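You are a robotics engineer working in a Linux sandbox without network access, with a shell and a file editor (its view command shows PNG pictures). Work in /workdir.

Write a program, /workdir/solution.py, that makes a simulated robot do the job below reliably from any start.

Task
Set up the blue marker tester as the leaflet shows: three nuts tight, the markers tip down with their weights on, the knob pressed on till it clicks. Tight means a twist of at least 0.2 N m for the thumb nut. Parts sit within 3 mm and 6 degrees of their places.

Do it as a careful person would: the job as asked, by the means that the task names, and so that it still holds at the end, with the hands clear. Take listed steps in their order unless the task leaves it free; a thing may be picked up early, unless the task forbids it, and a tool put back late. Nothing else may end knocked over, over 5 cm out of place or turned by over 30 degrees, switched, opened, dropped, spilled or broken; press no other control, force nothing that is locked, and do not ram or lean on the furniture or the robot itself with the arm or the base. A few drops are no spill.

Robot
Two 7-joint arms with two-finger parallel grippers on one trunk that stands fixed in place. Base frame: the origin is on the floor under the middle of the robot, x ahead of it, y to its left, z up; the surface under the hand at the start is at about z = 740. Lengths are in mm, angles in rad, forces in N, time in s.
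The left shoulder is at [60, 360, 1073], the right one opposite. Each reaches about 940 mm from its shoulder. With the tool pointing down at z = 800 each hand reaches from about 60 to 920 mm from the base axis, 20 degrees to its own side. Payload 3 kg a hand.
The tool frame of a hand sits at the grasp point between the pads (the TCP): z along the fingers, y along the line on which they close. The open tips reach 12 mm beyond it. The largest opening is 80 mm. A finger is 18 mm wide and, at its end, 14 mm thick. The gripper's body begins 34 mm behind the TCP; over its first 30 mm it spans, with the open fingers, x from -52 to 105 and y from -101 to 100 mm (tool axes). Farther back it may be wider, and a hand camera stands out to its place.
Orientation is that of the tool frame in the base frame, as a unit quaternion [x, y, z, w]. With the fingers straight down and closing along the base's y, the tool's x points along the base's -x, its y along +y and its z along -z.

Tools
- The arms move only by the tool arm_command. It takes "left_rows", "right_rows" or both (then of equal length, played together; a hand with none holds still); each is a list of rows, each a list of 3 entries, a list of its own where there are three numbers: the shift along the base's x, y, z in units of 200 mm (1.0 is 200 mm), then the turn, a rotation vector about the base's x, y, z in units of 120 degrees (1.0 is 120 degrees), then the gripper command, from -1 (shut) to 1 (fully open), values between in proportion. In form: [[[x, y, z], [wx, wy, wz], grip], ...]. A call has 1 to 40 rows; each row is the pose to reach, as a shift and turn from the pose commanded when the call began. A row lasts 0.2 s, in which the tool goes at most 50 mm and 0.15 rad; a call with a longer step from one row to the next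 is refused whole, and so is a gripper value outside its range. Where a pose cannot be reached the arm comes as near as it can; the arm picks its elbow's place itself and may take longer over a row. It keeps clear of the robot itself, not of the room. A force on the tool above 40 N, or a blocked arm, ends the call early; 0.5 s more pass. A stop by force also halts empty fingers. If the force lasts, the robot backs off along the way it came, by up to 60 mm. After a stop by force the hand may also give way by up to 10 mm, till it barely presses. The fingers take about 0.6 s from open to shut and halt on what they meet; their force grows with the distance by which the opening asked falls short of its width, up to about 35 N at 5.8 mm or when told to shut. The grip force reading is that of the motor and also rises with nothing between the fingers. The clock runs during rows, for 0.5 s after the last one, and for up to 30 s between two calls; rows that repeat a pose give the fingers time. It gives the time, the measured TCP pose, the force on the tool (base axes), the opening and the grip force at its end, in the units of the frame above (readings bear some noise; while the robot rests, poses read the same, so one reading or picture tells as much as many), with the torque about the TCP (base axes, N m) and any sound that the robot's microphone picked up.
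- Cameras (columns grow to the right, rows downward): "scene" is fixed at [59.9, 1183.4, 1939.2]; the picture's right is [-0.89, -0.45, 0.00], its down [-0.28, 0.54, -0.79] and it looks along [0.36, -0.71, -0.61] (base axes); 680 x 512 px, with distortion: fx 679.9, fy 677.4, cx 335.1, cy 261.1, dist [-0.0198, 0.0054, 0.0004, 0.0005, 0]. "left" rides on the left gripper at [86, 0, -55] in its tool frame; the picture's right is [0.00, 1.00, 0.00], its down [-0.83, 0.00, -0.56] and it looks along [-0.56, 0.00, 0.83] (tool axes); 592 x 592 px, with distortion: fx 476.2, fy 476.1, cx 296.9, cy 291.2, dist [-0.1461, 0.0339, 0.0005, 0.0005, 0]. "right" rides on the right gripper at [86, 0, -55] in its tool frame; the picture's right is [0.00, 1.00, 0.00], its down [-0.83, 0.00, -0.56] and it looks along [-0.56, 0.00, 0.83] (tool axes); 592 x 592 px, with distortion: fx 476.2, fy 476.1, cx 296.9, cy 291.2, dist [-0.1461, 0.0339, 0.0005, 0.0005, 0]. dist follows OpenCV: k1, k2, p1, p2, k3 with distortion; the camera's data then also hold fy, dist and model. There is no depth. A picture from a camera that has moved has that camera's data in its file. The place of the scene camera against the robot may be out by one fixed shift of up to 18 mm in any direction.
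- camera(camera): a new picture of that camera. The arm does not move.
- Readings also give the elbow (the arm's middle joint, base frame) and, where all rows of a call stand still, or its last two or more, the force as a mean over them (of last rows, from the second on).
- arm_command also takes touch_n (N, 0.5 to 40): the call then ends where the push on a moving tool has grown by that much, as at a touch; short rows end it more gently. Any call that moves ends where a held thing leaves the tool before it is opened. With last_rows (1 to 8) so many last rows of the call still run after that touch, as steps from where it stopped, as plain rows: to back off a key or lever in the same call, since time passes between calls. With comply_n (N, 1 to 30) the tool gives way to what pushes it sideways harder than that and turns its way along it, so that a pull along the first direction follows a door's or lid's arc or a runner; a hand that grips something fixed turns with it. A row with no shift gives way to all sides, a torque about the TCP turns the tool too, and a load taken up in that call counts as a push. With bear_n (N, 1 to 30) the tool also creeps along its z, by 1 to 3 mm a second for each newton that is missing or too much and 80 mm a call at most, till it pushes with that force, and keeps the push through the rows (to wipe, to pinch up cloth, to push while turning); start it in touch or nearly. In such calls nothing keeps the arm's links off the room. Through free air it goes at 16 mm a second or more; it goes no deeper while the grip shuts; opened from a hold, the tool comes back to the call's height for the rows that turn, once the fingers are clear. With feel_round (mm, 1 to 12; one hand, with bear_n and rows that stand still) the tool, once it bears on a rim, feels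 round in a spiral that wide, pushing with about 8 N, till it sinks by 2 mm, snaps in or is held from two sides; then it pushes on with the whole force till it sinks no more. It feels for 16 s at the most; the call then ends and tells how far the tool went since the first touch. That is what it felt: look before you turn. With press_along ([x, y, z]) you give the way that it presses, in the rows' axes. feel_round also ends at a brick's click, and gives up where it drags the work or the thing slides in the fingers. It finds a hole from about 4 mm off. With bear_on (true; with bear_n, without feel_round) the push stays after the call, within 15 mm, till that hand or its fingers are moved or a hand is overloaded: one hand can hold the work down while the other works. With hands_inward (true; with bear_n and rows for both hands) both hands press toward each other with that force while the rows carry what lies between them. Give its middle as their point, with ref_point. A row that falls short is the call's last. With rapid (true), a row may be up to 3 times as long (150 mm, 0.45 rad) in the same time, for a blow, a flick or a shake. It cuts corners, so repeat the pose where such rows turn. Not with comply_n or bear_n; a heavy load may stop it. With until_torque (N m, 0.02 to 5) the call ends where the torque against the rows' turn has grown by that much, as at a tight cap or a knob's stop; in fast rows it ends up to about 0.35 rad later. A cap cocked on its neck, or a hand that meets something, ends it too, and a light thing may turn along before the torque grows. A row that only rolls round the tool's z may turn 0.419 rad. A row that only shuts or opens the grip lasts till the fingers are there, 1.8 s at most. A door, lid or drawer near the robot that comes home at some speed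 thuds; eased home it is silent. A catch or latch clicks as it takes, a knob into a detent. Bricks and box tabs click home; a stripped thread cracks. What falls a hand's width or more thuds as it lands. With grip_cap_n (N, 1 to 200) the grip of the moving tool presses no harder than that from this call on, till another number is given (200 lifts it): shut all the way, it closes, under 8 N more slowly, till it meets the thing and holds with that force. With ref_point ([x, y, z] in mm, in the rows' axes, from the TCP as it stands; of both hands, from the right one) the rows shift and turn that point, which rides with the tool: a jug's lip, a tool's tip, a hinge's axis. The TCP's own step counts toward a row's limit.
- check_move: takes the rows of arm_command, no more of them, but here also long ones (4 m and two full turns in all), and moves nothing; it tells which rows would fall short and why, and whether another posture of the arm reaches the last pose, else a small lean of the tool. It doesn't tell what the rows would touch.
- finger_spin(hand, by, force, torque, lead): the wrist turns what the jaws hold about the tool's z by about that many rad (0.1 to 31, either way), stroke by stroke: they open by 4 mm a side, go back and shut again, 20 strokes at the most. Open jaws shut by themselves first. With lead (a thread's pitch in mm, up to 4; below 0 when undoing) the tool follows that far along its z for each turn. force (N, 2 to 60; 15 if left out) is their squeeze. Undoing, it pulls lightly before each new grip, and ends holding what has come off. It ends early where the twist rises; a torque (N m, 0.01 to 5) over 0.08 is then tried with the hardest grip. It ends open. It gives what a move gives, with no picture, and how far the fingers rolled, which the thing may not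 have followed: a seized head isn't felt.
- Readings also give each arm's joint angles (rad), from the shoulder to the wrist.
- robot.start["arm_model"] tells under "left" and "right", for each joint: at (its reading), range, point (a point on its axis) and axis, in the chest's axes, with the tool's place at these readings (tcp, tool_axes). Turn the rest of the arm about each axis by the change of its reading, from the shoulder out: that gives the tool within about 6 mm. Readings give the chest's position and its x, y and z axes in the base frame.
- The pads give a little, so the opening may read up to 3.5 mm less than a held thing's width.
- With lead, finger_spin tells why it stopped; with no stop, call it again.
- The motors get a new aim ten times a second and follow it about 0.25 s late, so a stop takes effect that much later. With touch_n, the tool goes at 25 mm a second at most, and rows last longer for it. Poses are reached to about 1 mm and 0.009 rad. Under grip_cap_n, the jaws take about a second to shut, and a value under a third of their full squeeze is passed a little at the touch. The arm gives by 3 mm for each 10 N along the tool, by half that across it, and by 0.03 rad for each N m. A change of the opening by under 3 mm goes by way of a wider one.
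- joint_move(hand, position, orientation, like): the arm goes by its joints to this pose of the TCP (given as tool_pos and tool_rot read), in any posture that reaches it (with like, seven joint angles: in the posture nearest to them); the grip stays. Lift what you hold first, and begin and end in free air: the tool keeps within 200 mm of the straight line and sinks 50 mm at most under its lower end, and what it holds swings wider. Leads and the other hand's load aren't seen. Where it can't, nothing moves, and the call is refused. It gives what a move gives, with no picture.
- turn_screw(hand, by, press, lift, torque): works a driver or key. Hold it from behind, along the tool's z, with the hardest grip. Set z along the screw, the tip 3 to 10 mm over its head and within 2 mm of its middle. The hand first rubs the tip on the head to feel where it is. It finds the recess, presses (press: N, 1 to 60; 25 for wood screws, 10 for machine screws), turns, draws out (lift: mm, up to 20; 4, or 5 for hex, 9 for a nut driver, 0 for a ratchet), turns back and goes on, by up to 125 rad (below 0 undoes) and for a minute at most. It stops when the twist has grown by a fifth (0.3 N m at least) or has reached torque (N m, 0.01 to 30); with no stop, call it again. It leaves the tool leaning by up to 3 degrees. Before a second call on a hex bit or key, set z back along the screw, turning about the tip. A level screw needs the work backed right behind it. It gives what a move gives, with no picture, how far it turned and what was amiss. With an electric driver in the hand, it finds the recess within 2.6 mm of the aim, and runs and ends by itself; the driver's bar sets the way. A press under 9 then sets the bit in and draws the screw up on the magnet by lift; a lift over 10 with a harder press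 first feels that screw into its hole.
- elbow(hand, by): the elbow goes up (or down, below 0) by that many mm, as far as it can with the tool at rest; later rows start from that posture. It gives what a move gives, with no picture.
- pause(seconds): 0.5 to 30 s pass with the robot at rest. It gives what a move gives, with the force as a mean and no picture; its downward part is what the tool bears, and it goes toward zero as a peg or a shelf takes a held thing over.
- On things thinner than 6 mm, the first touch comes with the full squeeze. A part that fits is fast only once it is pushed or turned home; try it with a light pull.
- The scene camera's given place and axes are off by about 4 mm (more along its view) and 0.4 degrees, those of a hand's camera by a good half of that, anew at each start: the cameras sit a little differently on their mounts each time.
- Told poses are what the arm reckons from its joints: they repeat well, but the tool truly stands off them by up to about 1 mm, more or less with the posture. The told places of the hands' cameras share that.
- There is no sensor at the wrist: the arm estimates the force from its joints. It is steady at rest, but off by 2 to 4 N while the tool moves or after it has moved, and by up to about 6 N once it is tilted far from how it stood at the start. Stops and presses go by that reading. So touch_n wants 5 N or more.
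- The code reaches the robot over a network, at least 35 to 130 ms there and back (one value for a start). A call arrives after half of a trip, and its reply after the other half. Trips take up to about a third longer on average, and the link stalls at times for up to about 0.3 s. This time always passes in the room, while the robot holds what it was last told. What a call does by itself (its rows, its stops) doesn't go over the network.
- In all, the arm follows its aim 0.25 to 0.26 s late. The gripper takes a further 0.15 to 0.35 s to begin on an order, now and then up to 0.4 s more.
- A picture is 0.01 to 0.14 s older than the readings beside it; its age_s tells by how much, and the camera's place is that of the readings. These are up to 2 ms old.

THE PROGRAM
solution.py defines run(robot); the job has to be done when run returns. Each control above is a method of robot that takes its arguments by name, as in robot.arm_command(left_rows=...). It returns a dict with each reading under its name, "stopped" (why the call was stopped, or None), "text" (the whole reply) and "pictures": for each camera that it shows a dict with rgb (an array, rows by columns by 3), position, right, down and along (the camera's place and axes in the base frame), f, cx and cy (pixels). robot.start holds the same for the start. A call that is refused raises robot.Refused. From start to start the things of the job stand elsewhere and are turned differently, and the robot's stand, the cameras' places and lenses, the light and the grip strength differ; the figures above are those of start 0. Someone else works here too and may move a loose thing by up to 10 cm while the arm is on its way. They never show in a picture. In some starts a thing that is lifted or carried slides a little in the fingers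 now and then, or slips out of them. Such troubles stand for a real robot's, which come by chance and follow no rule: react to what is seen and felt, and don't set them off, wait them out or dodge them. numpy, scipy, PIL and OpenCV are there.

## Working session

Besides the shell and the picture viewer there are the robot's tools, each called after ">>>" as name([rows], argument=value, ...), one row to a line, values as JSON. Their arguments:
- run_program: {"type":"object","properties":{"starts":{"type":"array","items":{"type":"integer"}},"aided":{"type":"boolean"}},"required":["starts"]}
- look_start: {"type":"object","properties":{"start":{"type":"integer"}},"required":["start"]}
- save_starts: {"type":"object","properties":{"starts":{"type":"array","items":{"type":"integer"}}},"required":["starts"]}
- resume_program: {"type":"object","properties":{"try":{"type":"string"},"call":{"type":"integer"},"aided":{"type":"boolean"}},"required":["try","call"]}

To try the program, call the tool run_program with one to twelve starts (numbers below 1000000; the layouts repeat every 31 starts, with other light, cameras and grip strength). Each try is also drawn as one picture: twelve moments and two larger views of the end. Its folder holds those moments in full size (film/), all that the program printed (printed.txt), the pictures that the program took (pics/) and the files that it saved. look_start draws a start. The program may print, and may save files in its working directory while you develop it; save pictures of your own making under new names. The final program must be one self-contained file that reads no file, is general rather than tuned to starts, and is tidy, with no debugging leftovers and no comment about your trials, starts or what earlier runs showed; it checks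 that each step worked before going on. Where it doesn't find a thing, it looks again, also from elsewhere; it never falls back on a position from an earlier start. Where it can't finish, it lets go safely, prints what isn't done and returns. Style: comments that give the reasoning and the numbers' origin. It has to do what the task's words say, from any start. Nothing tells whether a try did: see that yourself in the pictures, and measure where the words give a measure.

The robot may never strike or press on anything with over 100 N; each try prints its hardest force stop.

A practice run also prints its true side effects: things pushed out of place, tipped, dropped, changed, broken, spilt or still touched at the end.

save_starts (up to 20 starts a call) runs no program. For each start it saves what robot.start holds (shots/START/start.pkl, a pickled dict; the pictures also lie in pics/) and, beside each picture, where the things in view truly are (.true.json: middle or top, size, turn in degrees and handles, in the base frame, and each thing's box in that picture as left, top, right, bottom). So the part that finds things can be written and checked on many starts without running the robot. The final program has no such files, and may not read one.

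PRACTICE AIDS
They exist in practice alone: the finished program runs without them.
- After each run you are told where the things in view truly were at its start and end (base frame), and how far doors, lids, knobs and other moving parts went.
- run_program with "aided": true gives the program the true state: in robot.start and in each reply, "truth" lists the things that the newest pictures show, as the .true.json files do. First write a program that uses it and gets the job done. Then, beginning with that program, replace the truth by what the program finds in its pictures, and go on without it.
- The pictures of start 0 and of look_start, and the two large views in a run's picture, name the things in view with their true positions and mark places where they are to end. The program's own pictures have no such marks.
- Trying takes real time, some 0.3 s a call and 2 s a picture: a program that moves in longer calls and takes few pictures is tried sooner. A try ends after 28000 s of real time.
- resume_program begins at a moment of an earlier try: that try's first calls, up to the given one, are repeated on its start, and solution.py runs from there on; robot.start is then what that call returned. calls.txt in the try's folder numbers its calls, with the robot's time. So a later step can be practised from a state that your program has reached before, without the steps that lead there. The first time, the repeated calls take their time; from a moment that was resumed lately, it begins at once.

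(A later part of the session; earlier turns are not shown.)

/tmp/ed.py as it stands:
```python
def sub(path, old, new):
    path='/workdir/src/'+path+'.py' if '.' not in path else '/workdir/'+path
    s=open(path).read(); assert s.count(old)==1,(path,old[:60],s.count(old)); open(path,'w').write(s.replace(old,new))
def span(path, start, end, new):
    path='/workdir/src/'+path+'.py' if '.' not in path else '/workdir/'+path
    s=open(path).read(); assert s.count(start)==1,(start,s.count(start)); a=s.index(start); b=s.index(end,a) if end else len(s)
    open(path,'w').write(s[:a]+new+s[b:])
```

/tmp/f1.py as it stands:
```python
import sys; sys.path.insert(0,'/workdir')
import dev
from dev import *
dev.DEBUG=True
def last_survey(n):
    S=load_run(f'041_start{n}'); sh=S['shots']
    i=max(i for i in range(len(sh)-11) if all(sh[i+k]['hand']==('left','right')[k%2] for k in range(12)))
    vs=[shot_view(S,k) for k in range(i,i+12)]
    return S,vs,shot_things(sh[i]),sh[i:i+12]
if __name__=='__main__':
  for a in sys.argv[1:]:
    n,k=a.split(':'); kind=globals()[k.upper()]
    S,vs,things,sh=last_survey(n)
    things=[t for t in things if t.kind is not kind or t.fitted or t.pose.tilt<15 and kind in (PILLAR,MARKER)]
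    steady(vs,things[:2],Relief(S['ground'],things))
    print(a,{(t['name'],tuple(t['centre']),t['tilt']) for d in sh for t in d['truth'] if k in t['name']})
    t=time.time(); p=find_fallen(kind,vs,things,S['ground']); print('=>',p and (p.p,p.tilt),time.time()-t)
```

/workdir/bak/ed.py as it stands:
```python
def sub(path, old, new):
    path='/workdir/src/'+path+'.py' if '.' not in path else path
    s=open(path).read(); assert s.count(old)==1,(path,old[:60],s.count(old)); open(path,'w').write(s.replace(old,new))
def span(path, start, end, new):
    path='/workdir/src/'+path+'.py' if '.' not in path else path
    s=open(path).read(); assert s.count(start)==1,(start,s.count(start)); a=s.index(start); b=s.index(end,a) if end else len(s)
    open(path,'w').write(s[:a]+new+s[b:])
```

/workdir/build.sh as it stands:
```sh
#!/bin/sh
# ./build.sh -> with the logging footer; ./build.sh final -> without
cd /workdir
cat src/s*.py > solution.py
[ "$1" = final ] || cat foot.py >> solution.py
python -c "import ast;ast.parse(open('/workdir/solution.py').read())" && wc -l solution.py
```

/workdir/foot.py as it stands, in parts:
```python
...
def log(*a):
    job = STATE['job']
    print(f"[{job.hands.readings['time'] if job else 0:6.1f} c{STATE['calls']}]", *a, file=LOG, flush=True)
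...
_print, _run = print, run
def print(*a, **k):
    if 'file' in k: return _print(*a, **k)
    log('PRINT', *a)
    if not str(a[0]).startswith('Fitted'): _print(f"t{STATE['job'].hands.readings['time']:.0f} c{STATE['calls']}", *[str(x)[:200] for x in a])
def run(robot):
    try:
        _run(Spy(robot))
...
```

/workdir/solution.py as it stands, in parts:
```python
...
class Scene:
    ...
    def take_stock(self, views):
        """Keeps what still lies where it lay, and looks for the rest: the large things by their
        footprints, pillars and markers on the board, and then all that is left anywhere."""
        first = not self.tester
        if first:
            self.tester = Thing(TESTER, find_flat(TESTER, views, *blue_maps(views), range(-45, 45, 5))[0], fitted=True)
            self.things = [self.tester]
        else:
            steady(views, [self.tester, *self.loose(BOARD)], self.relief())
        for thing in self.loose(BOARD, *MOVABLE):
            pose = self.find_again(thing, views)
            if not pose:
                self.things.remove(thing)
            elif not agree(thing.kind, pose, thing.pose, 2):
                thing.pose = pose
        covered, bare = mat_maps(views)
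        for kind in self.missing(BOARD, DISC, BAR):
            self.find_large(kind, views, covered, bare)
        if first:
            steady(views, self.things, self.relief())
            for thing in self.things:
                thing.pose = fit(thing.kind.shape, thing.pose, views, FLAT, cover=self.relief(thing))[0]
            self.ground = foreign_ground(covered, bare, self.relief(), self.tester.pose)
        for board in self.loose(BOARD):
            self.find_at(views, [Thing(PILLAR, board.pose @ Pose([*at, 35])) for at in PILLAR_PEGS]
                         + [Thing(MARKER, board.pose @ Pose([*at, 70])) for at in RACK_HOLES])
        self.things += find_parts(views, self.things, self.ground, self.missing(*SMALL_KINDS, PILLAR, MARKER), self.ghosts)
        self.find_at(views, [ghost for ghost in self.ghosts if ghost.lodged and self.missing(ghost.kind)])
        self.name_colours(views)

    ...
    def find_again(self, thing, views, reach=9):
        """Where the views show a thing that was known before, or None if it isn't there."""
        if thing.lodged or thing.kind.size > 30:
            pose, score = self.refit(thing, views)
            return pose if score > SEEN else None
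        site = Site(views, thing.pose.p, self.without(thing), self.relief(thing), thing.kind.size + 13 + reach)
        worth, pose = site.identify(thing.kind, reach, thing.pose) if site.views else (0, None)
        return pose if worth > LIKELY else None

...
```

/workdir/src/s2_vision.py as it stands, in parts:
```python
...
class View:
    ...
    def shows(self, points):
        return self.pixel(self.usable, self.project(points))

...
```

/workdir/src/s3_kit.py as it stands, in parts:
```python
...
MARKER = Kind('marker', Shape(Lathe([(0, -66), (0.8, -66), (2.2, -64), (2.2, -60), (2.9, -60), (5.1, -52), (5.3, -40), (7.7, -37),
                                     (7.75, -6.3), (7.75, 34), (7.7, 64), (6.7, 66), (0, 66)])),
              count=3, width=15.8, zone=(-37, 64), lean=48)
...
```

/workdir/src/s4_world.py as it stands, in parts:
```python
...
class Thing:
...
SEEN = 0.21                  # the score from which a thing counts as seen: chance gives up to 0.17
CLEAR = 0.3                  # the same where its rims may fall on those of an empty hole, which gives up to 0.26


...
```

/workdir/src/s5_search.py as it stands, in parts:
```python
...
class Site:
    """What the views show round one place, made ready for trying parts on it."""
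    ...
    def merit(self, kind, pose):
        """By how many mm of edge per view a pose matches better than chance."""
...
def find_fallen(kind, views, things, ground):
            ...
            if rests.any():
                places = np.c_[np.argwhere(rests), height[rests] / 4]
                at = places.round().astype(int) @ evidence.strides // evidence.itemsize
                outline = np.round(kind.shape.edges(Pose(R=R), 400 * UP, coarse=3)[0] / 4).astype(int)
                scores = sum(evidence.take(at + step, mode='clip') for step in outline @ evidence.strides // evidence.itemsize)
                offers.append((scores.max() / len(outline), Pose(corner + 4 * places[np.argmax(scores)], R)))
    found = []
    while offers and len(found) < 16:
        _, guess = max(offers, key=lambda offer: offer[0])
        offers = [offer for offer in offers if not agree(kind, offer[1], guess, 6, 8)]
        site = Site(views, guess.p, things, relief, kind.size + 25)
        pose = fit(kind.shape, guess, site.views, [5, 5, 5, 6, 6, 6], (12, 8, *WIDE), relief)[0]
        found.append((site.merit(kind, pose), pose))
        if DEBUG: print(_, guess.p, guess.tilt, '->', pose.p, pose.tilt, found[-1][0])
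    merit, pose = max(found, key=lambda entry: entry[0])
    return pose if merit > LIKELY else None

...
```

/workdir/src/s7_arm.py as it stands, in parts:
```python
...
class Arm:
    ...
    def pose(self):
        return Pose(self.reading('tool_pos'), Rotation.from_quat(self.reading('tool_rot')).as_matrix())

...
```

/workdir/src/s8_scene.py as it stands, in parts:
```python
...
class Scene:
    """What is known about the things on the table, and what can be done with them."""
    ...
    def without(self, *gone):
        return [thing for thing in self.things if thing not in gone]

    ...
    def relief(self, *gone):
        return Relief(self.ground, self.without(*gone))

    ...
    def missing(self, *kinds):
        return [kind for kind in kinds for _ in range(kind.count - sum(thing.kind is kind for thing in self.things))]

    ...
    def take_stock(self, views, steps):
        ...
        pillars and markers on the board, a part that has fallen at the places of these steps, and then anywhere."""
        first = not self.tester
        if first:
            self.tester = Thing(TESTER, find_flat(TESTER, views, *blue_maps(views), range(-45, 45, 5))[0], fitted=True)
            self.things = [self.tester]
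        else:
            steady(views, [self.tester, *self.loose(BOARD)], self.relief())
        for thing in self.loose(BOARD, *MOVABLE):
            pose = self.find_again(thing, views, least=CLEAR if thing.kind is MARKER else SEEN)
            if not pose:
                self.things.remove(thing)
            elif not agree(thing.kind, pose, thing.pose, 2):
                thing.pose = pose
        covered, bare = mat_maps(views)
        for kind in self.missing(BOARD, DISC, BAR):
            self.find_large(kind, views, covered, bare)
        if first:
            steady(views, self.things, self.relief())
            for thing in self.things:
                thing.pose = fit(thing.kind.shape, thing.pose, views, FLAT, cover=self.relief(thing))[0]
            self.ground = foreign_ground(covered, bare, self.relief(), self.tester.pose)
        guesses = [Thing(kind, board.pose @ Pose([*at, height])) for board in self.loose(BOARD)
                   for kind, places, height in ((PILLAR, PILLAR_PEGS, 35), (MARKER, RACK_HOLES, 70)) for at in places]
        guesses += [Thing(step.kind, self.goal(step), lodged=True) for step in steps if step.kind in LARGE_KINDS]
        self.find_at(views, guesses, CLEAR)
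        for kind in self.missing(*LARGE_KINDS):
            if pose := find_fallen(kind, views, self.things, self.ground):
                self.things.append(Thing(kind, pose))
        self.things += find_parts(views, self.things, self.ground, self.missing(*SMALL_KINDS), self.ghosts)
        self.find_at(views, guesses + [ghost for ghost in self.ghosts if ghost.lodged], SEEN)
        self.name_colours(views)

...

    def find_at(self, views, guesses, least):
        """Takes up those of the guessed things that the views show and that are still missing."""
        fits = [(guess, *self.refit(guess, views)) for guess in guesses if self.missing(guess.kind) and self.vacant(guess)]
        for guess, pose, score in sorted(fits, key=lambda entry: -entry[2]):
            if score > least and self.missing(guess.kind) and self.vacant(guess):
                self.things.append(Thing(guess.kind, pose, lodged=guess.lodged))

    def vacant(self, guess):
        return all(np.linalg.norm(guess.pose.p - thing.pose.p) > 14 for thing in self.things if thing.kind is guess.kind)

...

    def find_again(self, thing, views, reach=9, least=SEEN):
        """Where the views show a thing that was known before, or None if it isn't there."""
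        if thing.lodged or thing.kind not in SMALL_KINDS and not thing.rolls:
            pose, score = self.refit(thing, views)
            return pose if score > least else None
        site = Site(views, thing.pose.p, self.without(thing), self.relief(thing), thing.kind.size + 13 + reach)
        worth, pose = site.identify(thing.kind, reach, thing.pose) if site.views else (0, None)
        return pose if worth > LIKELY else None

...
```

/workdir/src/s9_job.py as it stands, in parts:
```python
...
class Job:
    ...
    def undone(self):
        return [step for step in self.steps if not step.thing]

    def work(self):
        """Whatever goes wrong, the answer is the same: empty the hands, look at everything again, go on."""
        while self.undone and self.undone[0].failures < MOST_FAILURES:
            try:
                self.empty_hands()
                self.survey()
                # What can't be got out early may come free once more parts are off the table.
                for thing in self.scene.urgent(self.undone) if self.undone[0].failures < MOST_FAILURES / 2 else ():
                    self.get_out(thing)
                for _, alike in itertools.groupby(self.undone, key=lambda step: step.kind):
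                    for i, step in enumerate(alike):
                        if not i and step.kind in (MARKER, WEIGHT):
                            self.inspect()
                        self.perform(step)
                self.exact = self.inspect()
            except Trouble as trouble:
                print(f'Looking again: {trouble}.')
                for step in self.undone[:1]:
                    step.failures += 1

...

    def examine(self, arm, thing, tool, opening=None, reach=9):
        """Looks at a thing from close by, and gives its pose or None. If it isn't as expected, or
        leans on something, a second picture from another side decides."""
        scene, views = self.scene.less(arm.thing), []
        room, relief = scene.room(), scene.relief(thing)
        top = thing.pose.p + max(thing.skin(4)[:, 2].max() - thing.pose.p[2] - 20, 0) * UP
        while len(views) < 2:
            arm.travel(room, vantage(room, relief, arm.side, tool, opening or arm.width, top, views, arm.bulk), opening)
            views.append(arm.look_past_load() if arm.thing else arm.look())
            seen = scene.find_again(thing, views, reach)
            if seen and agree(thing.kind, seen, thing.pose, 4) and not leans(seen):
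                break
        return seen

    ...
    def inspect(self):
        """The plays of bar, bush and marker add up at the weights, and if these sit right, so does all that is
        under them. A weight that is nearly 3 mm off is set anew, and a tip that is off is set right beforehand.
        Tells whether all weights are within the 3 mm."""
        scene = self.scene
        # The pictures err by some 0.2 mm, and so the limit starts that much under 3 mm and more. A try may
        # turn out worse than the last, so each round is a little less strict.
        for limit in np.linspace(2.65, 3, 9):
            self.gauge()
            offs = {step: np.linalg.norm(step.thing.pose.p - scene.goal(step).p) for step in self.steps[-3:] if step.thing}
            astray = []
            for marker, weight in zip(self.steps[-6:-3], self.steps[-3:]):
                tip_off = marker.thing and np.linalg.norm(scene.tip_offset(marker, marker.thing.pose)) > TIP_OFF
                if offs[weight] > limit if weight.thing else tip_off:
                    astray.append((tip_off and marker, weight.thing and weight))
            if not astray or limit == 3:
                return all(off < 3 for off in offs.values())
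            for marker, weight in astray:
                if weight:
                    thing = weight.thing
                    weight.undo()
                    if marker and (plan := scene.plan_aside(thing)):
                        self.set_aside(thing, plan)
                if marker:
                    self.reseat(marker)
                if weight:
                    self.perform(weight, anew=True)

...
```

```bash
cd /workdir; export OMP_NUM_THREADS=1; python - <<'E'
exec(open('/tmp/ed.py').read())
sub('s4_world','''CLEAR = 0.3                  # the same where its rims may fall on those of an empty hole, which gives up to 0.26
''','')
sub('s8_scene','''            pose = self.find_again(thing, views, least=CLEAR if thing.kind is MARKER else SEEN)
            if not pose:
''','''            pose = self.find_again(thing, views)
            if not pose or thing.kind is MARKER and not self.stands_out(thing, pose, views):
''')
sub('s8_scene','self.find_at(views, guesses, CLEAR)','self.find_at(views, guesses, strict=True)')
sub('s8_scene','if ghost.lodged], SEEN)','if ghost.lodged], strict=False)')
sub('s8_scene','def find_at(self, views, guesses, least):','def find_at(self, views, guesses, strict):')
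sub('s8_scene','''            if score > least and self.missing(guess.kind) and self.vacant(guess):
                self.things.append(Thing(guess.kind, pose, lodged=guess.lodged))
''','''            if score > SEEN and self.missing(guess.kind) and self.vacant(guess) and (not strict or self.stands_out(guess, pose, views)):
                self.things.append(Thing(guess.kind, pose, lodged=guess.lodged))

    def stands_out(self, thing, pose, views):
        """Whether a thing shows by edges that no other accounts for. The rims of an empty hole would else pass for a marker."""
        return Site(views, pose.p, self.without(thing), self.relief(thing), thing.kind.size + 25).merit(thing.kind, pose) > 0
''')
sub('s8_scene','reach=9, least=SEEN):','reach=9):')
sub('s8_scene','return pose if score > least else None','return pose if score > SEEN else None')
E
rm /tmp/sc141.pkl /tmp/sc132.pkl /tmp/sc134.pkl /tmp/sc129.pkl
(python /tmp/f2.py 141 132 > /tmp/o1.txt 2>&1 &  python /tmp/f2.py 134 129 > /tmp/o2.txt 2>&1; wait); cat /tmp/o1.txt /tmp/o2.txt | cut -c1-260; for n in 135 143 130 126 141; do echo $n; grep -a "DROP\|Looking again" runs/041_start$n/printed.txt | head -12 | cut -c1-110; done; head -5 runs/041_start135/calls.txt | cut -c1-200
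```

```text
stock 21
141 the blue marker ['redmarker [773. 115. 820.] T2', 'bluemarker [693.  25. 759.] T91'] missing []
  choose [692.87  25.5  758.92] None 3
  aside None 7
  rake None 7
stock 11
132 the bar ['bar [742. -90. 855.] T2'] missing []
  choose [742.19 -90.35 854.86] right price 0.2 pitch 0 at [0.  0.  4.8] open 50 pick [742.06 -90.37 859.66] lean 2 target [742.48 -90.22 855.  ] T0 0
stock 5
134 the black marker ['redmarker [819. 115. 820.] T0', 'bluemarker [819.  22. 820.] T2', 'blackmarker [ 791. -100.  862.] T2'] missing []
  choose [791.5  -99.81 862.44] right price 0.1 pitch 0 at [ 0.   0.  35.8] open 30 pick [ 792.43 -100.91  898.21] lean 2 target [ 791.48 -100.07  862.  ] T0 0
stock 21
129 the blue marker ['bluemarker [ 741. -190.  862.] T5', 'redmarker [796. 115. 747.] T90'] missing []
  choose [ 740.72 -189.63  862.03] right price 0.5 pitch -3 at [ 0.    0.   36.25] open 30 pick [ 737.84 -188.85  898.16] lean 3 target [ 741.15 -190.04  862.  ] T0 0
135
t302 c106 DROP disc [ 701. -206.  922.]
t309 c108 Looking again: the disc was dropped.
t340 c127 Looking again: no disc is to be seen.
t413 c147 Looking again: no disc is to be seen.
t483 c167 Looking again: no disc is to be seen.
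t552 c187 Looking again: no disc is to be seen.
t598 c207 Looking again: no disc is to be seen.
t645 c227 Looking again: no disc is to be seen.
t706 c247 Looking again: no disc is to be seen.
143
t54 c30 DROP nut [ 565. -267.  798.]
t59 c32 Looking again: the nut was dropped.
t762 c269 DROP bar [ 792. -140.  914.]
t766 c271 Looking again: the bar was dropped.
t792 c290 Looking again: no bar is to be seen.
t858 c310 Looking again: no bar is to be seen.
t920 c330 Looking again: no bar is to be seen.
t987 c350 Looking again: no bar is to be seen.
t1052 c370 Looking again: no bar is to be seen.
t1118 c390 Looking again: no bar is to be seen.
t1174 c410 Looking again: no bar is to be seen.
130
t505 c190 DROP pillar [ 790. -162. 1003.]
t512 c192 Looking again: the pillar was dropped.
t538 c211 Looking again: no way to get at the pillar.
t608 c231 Looking again: no way to get at the pillar.
t675 c251 Looking again: no way to get at the pillar.
t741 c271 Looking again: no way to get at the pillar.
t793 c291 Looking again: no way to get at the pillar.
t856 c311 Looking again: no way to get at the pillar.
t922 c331 Looking again: no way to get at the pillar.
126
t50 c28 DROP bush [ 496. -104.  791.]
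t55 c30 Looking again: the bush was dropped.
t146 c57 DROP knob [ 642. -323.  822.]
t153 c59 Looking again: the knob was dropped.
t631 c198 Looking again: no grasp suits the knob.
t1216 c397 DROP pillar [ 741. -137.  950.]
t1222 c399 Looking again: the pillar was dropped.
t1300 c426 DROP pillar [739. -91. 919.]
t1305 c428 Looking again: the pillar was dropped.
t1332 c447 Looking again: no way to get at the pillar.
t1399 c467 Looking again: no way to get at the pillar.
t1498 c489 Looking again: the right arm fell short of its aim by 101 mm.
141
t50 c28 DROP bush [456. 112. 791.]
t56 c30 Looking again: the bush was dropped.
t180 c70 DROP marker [752.  26. 936.]
t198 c72 Looking again: the marker was dropped.
t286 c99 Looking again: the fingers met something at the weight.
t403 c143 DROP ring [ 701. -140.  909.]
t409 c145 Looking again: the ring was dropped.
t492 c172 Looking again: the fingers met something at the weight.
t819 c272 Looking again: the weight slipped out of the left hand.
t1730 c602 Looking again: the marker is not where it was.
t1759 c621 Looking again: no way to get at the marker.
t1827 c641 Looking again: no way to get at the marker.
1 2.4 s arm_command
2 4.4 s arm_command
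3 8.0 s arm_command
4 8.1 s camera
5 8.2 s camera
```

```bash
cd /workdir; export OMP_NUM_THREADS=1; sed -i '/if DEBUG: print/d' src/s5_search.py; sed -i 's/        _, guess = max(offers, key=lambda offer: offer\[0\])/        guess = max(offers, key=lambda offer: offer[0])[1]/' src/s5_search.py; cat > /tmp/b2.py <<'E'
def body(job):
    kind = job.undone[0].kind
    f = Job.perform
    def g(j, step, **k):
        if step.kind is not kind: raise ZeroDivisionError
        f(j, step, **k)
    Job.perform = g
    Scene.urgent = lambda s, st: []
    try: job.work()
    except ZeroDivisionError: print('ok')
E
python /tmp/exp.py 041_start135 108 /tmp/b2.py; sed -n 106,110p runs/041_start135/calls.txt
```

```text
2567 solution.py
shot call 111 step 2 held None
106 302.1 s arm_command
107 308.1 s arm_command
108 309.4 s arm_command
109 312.9 s arm_command
110 316.2 s arm_command
```

>>> resume_program(try="041_start135", call=108, aided=true)

```text
start 135: the program ran to its end; ended at 387 s after 38 calls; force stops 0; side effects: none; picture: runs/042_start135/film.png
truly, at the start (base frame, mm): thrust ring middle [856.0, 108.0, 745.0], turned -22.0 degrees; test disc middle [714.0, -442.0, 750.0], turned -95.0 degrees; pillar middle [720.0, 66.0, 785.0], turned -90.0 degrees; pillar middle [720.0, 20.0, 785.0], turned -90.0 degrees; bridge bar middle [560.0, -190.0, 745.0], turned -90.0 degrees; guide bush middle [650.0, 36.0, 765.0], turned 137.0 degrees; test marker middle [770.0, 18.0, 820.0], turned -90.0 degrees; load weight middle [546.0, 26.0, 764.0], turned -153.0 degrees; guide bush middle [502.0, -305.0, 755.0], turned 109.0 degrees; test marker middle [770.0, -28.0, 820.0], turned -90.0 degrees; load weight middle [799.0, 194.0, 754.0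], turned -46.0 degrees; guide bush middle [500.0, -119.0, 755.0], turned 142.0 degrees; test marker middle [768.0, 66.0, 820.0], turned -90.0 degrees; load weight middle [602.0, -154.0, 754.0], turned -53.0 degrees; thumb nut middle [440.0, -129.0, 747.0], turned 1.0 degrees; thumb nut middle [487.0, -176.0, 747.0], turned 178.0 degrees
truly, at the end (base frame, mm): test disc middle [701.0, -190.0, 800.0], turned -25.0 degrees; pillar middle [720.0, 66.0, 785.0], turned -90.0 degrees; pillar middle [720.0, 20.0, 785.0], turned -90.0 degrees; bridge bar middle [440.0, 128.0, 745.0], turned -135.0 degrees; guide bush middle [650.0, 36.0, 765.0], turned 137.0 degrees; test marker middle [770.0, 18.0, 820.0], turned -90.0 degrees; load weight middle [546.0, 26.0, 764.0], turned -153.0 degrees; guide bush middle [502.0, -305.0, 755.0], turned 109.0 degrees; test marker middle [770.0, -28.0, 820.0], turned -90.0 degrees; load weight middle [799.0, 194.0, 754.0], turned -46.0 degrees; guide bush middle [500.0, -119.0, 755.0], turned 142.0 degrees; test marker middle [768.0, 66.0, 820.0], turned -89.0 degrees; load weight middle [602.0, -154.0, 754.0], turned -53.0 degrees; thumb nut middle [440.0, -129.0, 747.0], turned 1.0 degrees; thumb nut middle [487.0, -176.0, 747.0], turned 178.0 degrees; thumb nut middle [460.0, 17.0, 747.0], turned 94.0 degrees
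t387 c38 ok
```

```bash
cd /workdir; export OMP_NUM_THREADS=1; python /tmp/exp.py 041_start130 192 /tmp/b2.py
```

```text
2567 solution.py
shot call 195 step 5 held None
```

>>> resume_program(try="041_start130", call=192)

```text
start 130: the program ran to its end; ended at 821 s after 133 calls; force stops 0; side effects: none; picture: runs/043_start130/film.png
truly, at the start (base frame, mm): thrust ring middle [627.0, 2.0, 752.0], turned -111.0 degrees; test disc middle [715.0, -320.0, 750.0], turned 21.0 degrees; pillar middle [770.0, 166.0, 785.0], turned -90.0 degrees; pillar middle [770.0, 120.0, 785.0], turned -90.0 degrees; bridge bar middle [599.0, -75.0, 745.0], turned -93.0 degrees; guide bush middle [486.0, 3.0, 755.0], turned 37.0 degrees; test marker middle [820.0, 122.0, 820.0], turned -90.0 degrees; load weight middle [723.0, 39.0, 760.0], turned -90.0 degrees; guide bush middle [729.0, 240.0, 755.0], turned -40.0 degrees; test marker middle [820.0, 74.0, 820.0], turned -90.0 degrees; load weight middle [532.0, 99.0, 754.0], turned 142.0 degrees; guide bush middle [556.0, 70.0, 753.0], turned -87.0 degrees; test marker middle [819.0, 167.0, 820.0], turned -90.0 degrees; load weight middle [514.0, -89.0, 754.0], turned 168.0 degrees; thumb nut middle [679.0, 277.0, 747.0], turned -11.0 degrees; thumb nut middle [580.0, 157.0, 753.0], turned 87.0 degrees
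truly, at the end (base frame, mm): test disc middle [750.0, -89.0, 800.0], turned 50.0 degrees; pillar middle [793.0, -178.0, 815.0], turned 145.0 degrees; pillar middle [792.0, -1.0, 815.0], turned -30.0 degrees; bridge bar middle [488.0, -239.0, 745.0], turned -45.0 degrees; test marker middle [820.0, 122.0, 820.0], turned -90.0 degrees; load weight middle [723.0, 39.0, 760.0], turned -90.0 degrees; guide bush middle [729.0, 240.0, 755.0], turned -40.0 degrees; test marker middle [821.0, 73.0, 820.0], turned -90.0 degrees; load weight middle [495.0, 232.0, 754.0], turned 142.0 degrees; guide bush middle [537.0, 70.0, 755.0], turned 142.0 degrees; test marker middle [819.0, 167.0, 820.0], turned -90.0 degrees; thumb nut middle [679.0, 277.0, 747.0], turned -11.0 degrees; thumb nut middle [580.0, 157.0, 753.0], turned 87.0 degrees; thumb nut middle [750.0, -90.0, 817.0], turned 80.0 degrees; speed knob middle [692.0, -172.0, 789.0], turned 38.0 degrees; leaflet middle [980.0, -73.0, 873.0], turned -90.0 degrees
t535 c19 RAKE pillar [ 858.1 -137.6  748.4]
t707 c84 RAKE pillar [ 839.9 -309.7  748.8]
t821 c133 ok
```

```bash
cd /workdir; export OMP_NUM_THREADS=1; python /tmp/exp.py 041_start143 271 /tmp/b2.py
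```

```text
2567 solution.py
shot call 274 step 6 held None
```

>>> resume_program(try="041_start143", call=271)

```text
start 143: the program ran to its end; ended at 957 s after 84 calls; force stops 0; side effects: none; picture: runs/044_start143/film.png
truly, at the start (base frame, mm): thrust ring middle [536.0, 98.0, 745.0], turned 175.0 degrees; test disc middle [665.0, -387.0, 750.0], turned -179.0 degrees; pillar middle [770.0, 116.0, 785.0], turned -90.0 degrees; pillar middle [770.0, 70.0, 785.0], turned -90.0 degrees; bridge bar middle [622.0, -197.0, 745.0], turned -81.0 degrees; guide bush middle [528.0, -88.0, 755.0], turned -128.0 degrees; test marker middle [820.0, 68.0, 820.0], turned -90.0 degrees; load weight middle [847.0, -22.0, 754.0], turned 168.0 degrees; guide bush middle [642.0, -140.0, 755.0], turned 176.0 degrees; test marker middle [820.0, 22.0, 820.0], turned -90.0 degrees; load weight middle [833.0, 231.0, 754.0], turned -150.0 degrees; guide bush middle [620.0, 100.0, 765.0], turned 107.0 degrees; test marker middle [818.0, 116.0, 820.0], turned -90.0 degrees; load weight middle [882.0, 150.0, 754.0], turned 145.0 degrees; thumb nut middle [668.0, 148.0, 752.0], turned -64.0 degrees; thumb nut middle [664.0, -286.0, 752.0], turned 171.0 degrees
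truly, at the end (base frame, mm): test disc middle [750.0, -140.0, 800.0], turned -67.0 degrees; pillar middle [792.0, -227.0, 815.0], turned -45.0 degrees; pillar middle [792.0, -52.0, 815.0], turned -32.0 degrees; bridge bar middle [792.0, -139.0, 855.0], turned -90.0 degrees; guide bush middle [528.0, -88.0, 755.0], turned -128.0 degrees; test marker middle [499.0, 17.0, 748.0], turned 45.0 degrees; load weight middle [497.0, 176.0, 754.0], turned 160.0 degrees; guide bush middle [643.0, -140.0, 755.0], turned 174.0 degrees; test marker middle [521.0, -154.0, 748.0], turned 90.0 degrees; load weight middle [833.0, 231.0, 754.0], turned -150.0 degrees; guide bush middle [620.0, 100.0, 765.0], turned 107.0 degrees; test marker middle [818.0, 116.0, 820.0], turned -90.0 degrees; load weight middle [882.0, 150.0, 754.0], turned 145.0 degrees; thumb nut middle [668.0, 148.0, 752.0], turned -64.0 degrees; thumb nut middle [550.0, -292.0, 747.0], turned 48.0 degrees; thumb nut middle [750.0, -140.0, 817.0], turned -91.0 degrees
t956 c84 ok
```

```bash
cd /workdir; export OMP_NUM_THREADS=1; python - <<'E'
exec(open('/tmp/ed.py').read())
sub('s9_job','''        # The pictures err by some 0.2 mm, and so the limit starts that much under 3 mm and more. A try may
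        # turn out worse than the last, so each round is a little less strict.
''','''        # The pictures err by some 0.2 mm, so the limit starts well under 3 mm. A weight that is set anew may
        # come out worse than before, so each round is a little less strict.
''')
sub('s9_job','''            except Trouble as trouble:
                print(f'Looking again: {trouble}.')
''','''            except (Trouble, ValueError, LookupError, StopIteration) as trouble:
                # The latter kinds come of pictures in which nothing of what was sought shows.
                print(f'Looking again: {trouble}.')
''')
s=open('foot.py').read().replace("    log('PRINT', *a)\n","    log('PRINT', *a)\n    e = __import__('sys').exc_info()[1]\n    if e and not isinstance(e, Trouble): _print(traceback.format_exc()[-700:])\n"); open('foot.py','w').write(s)
E
./build.sh; cp -r src bak/src_1135
```

```text
2570 solution.py
```

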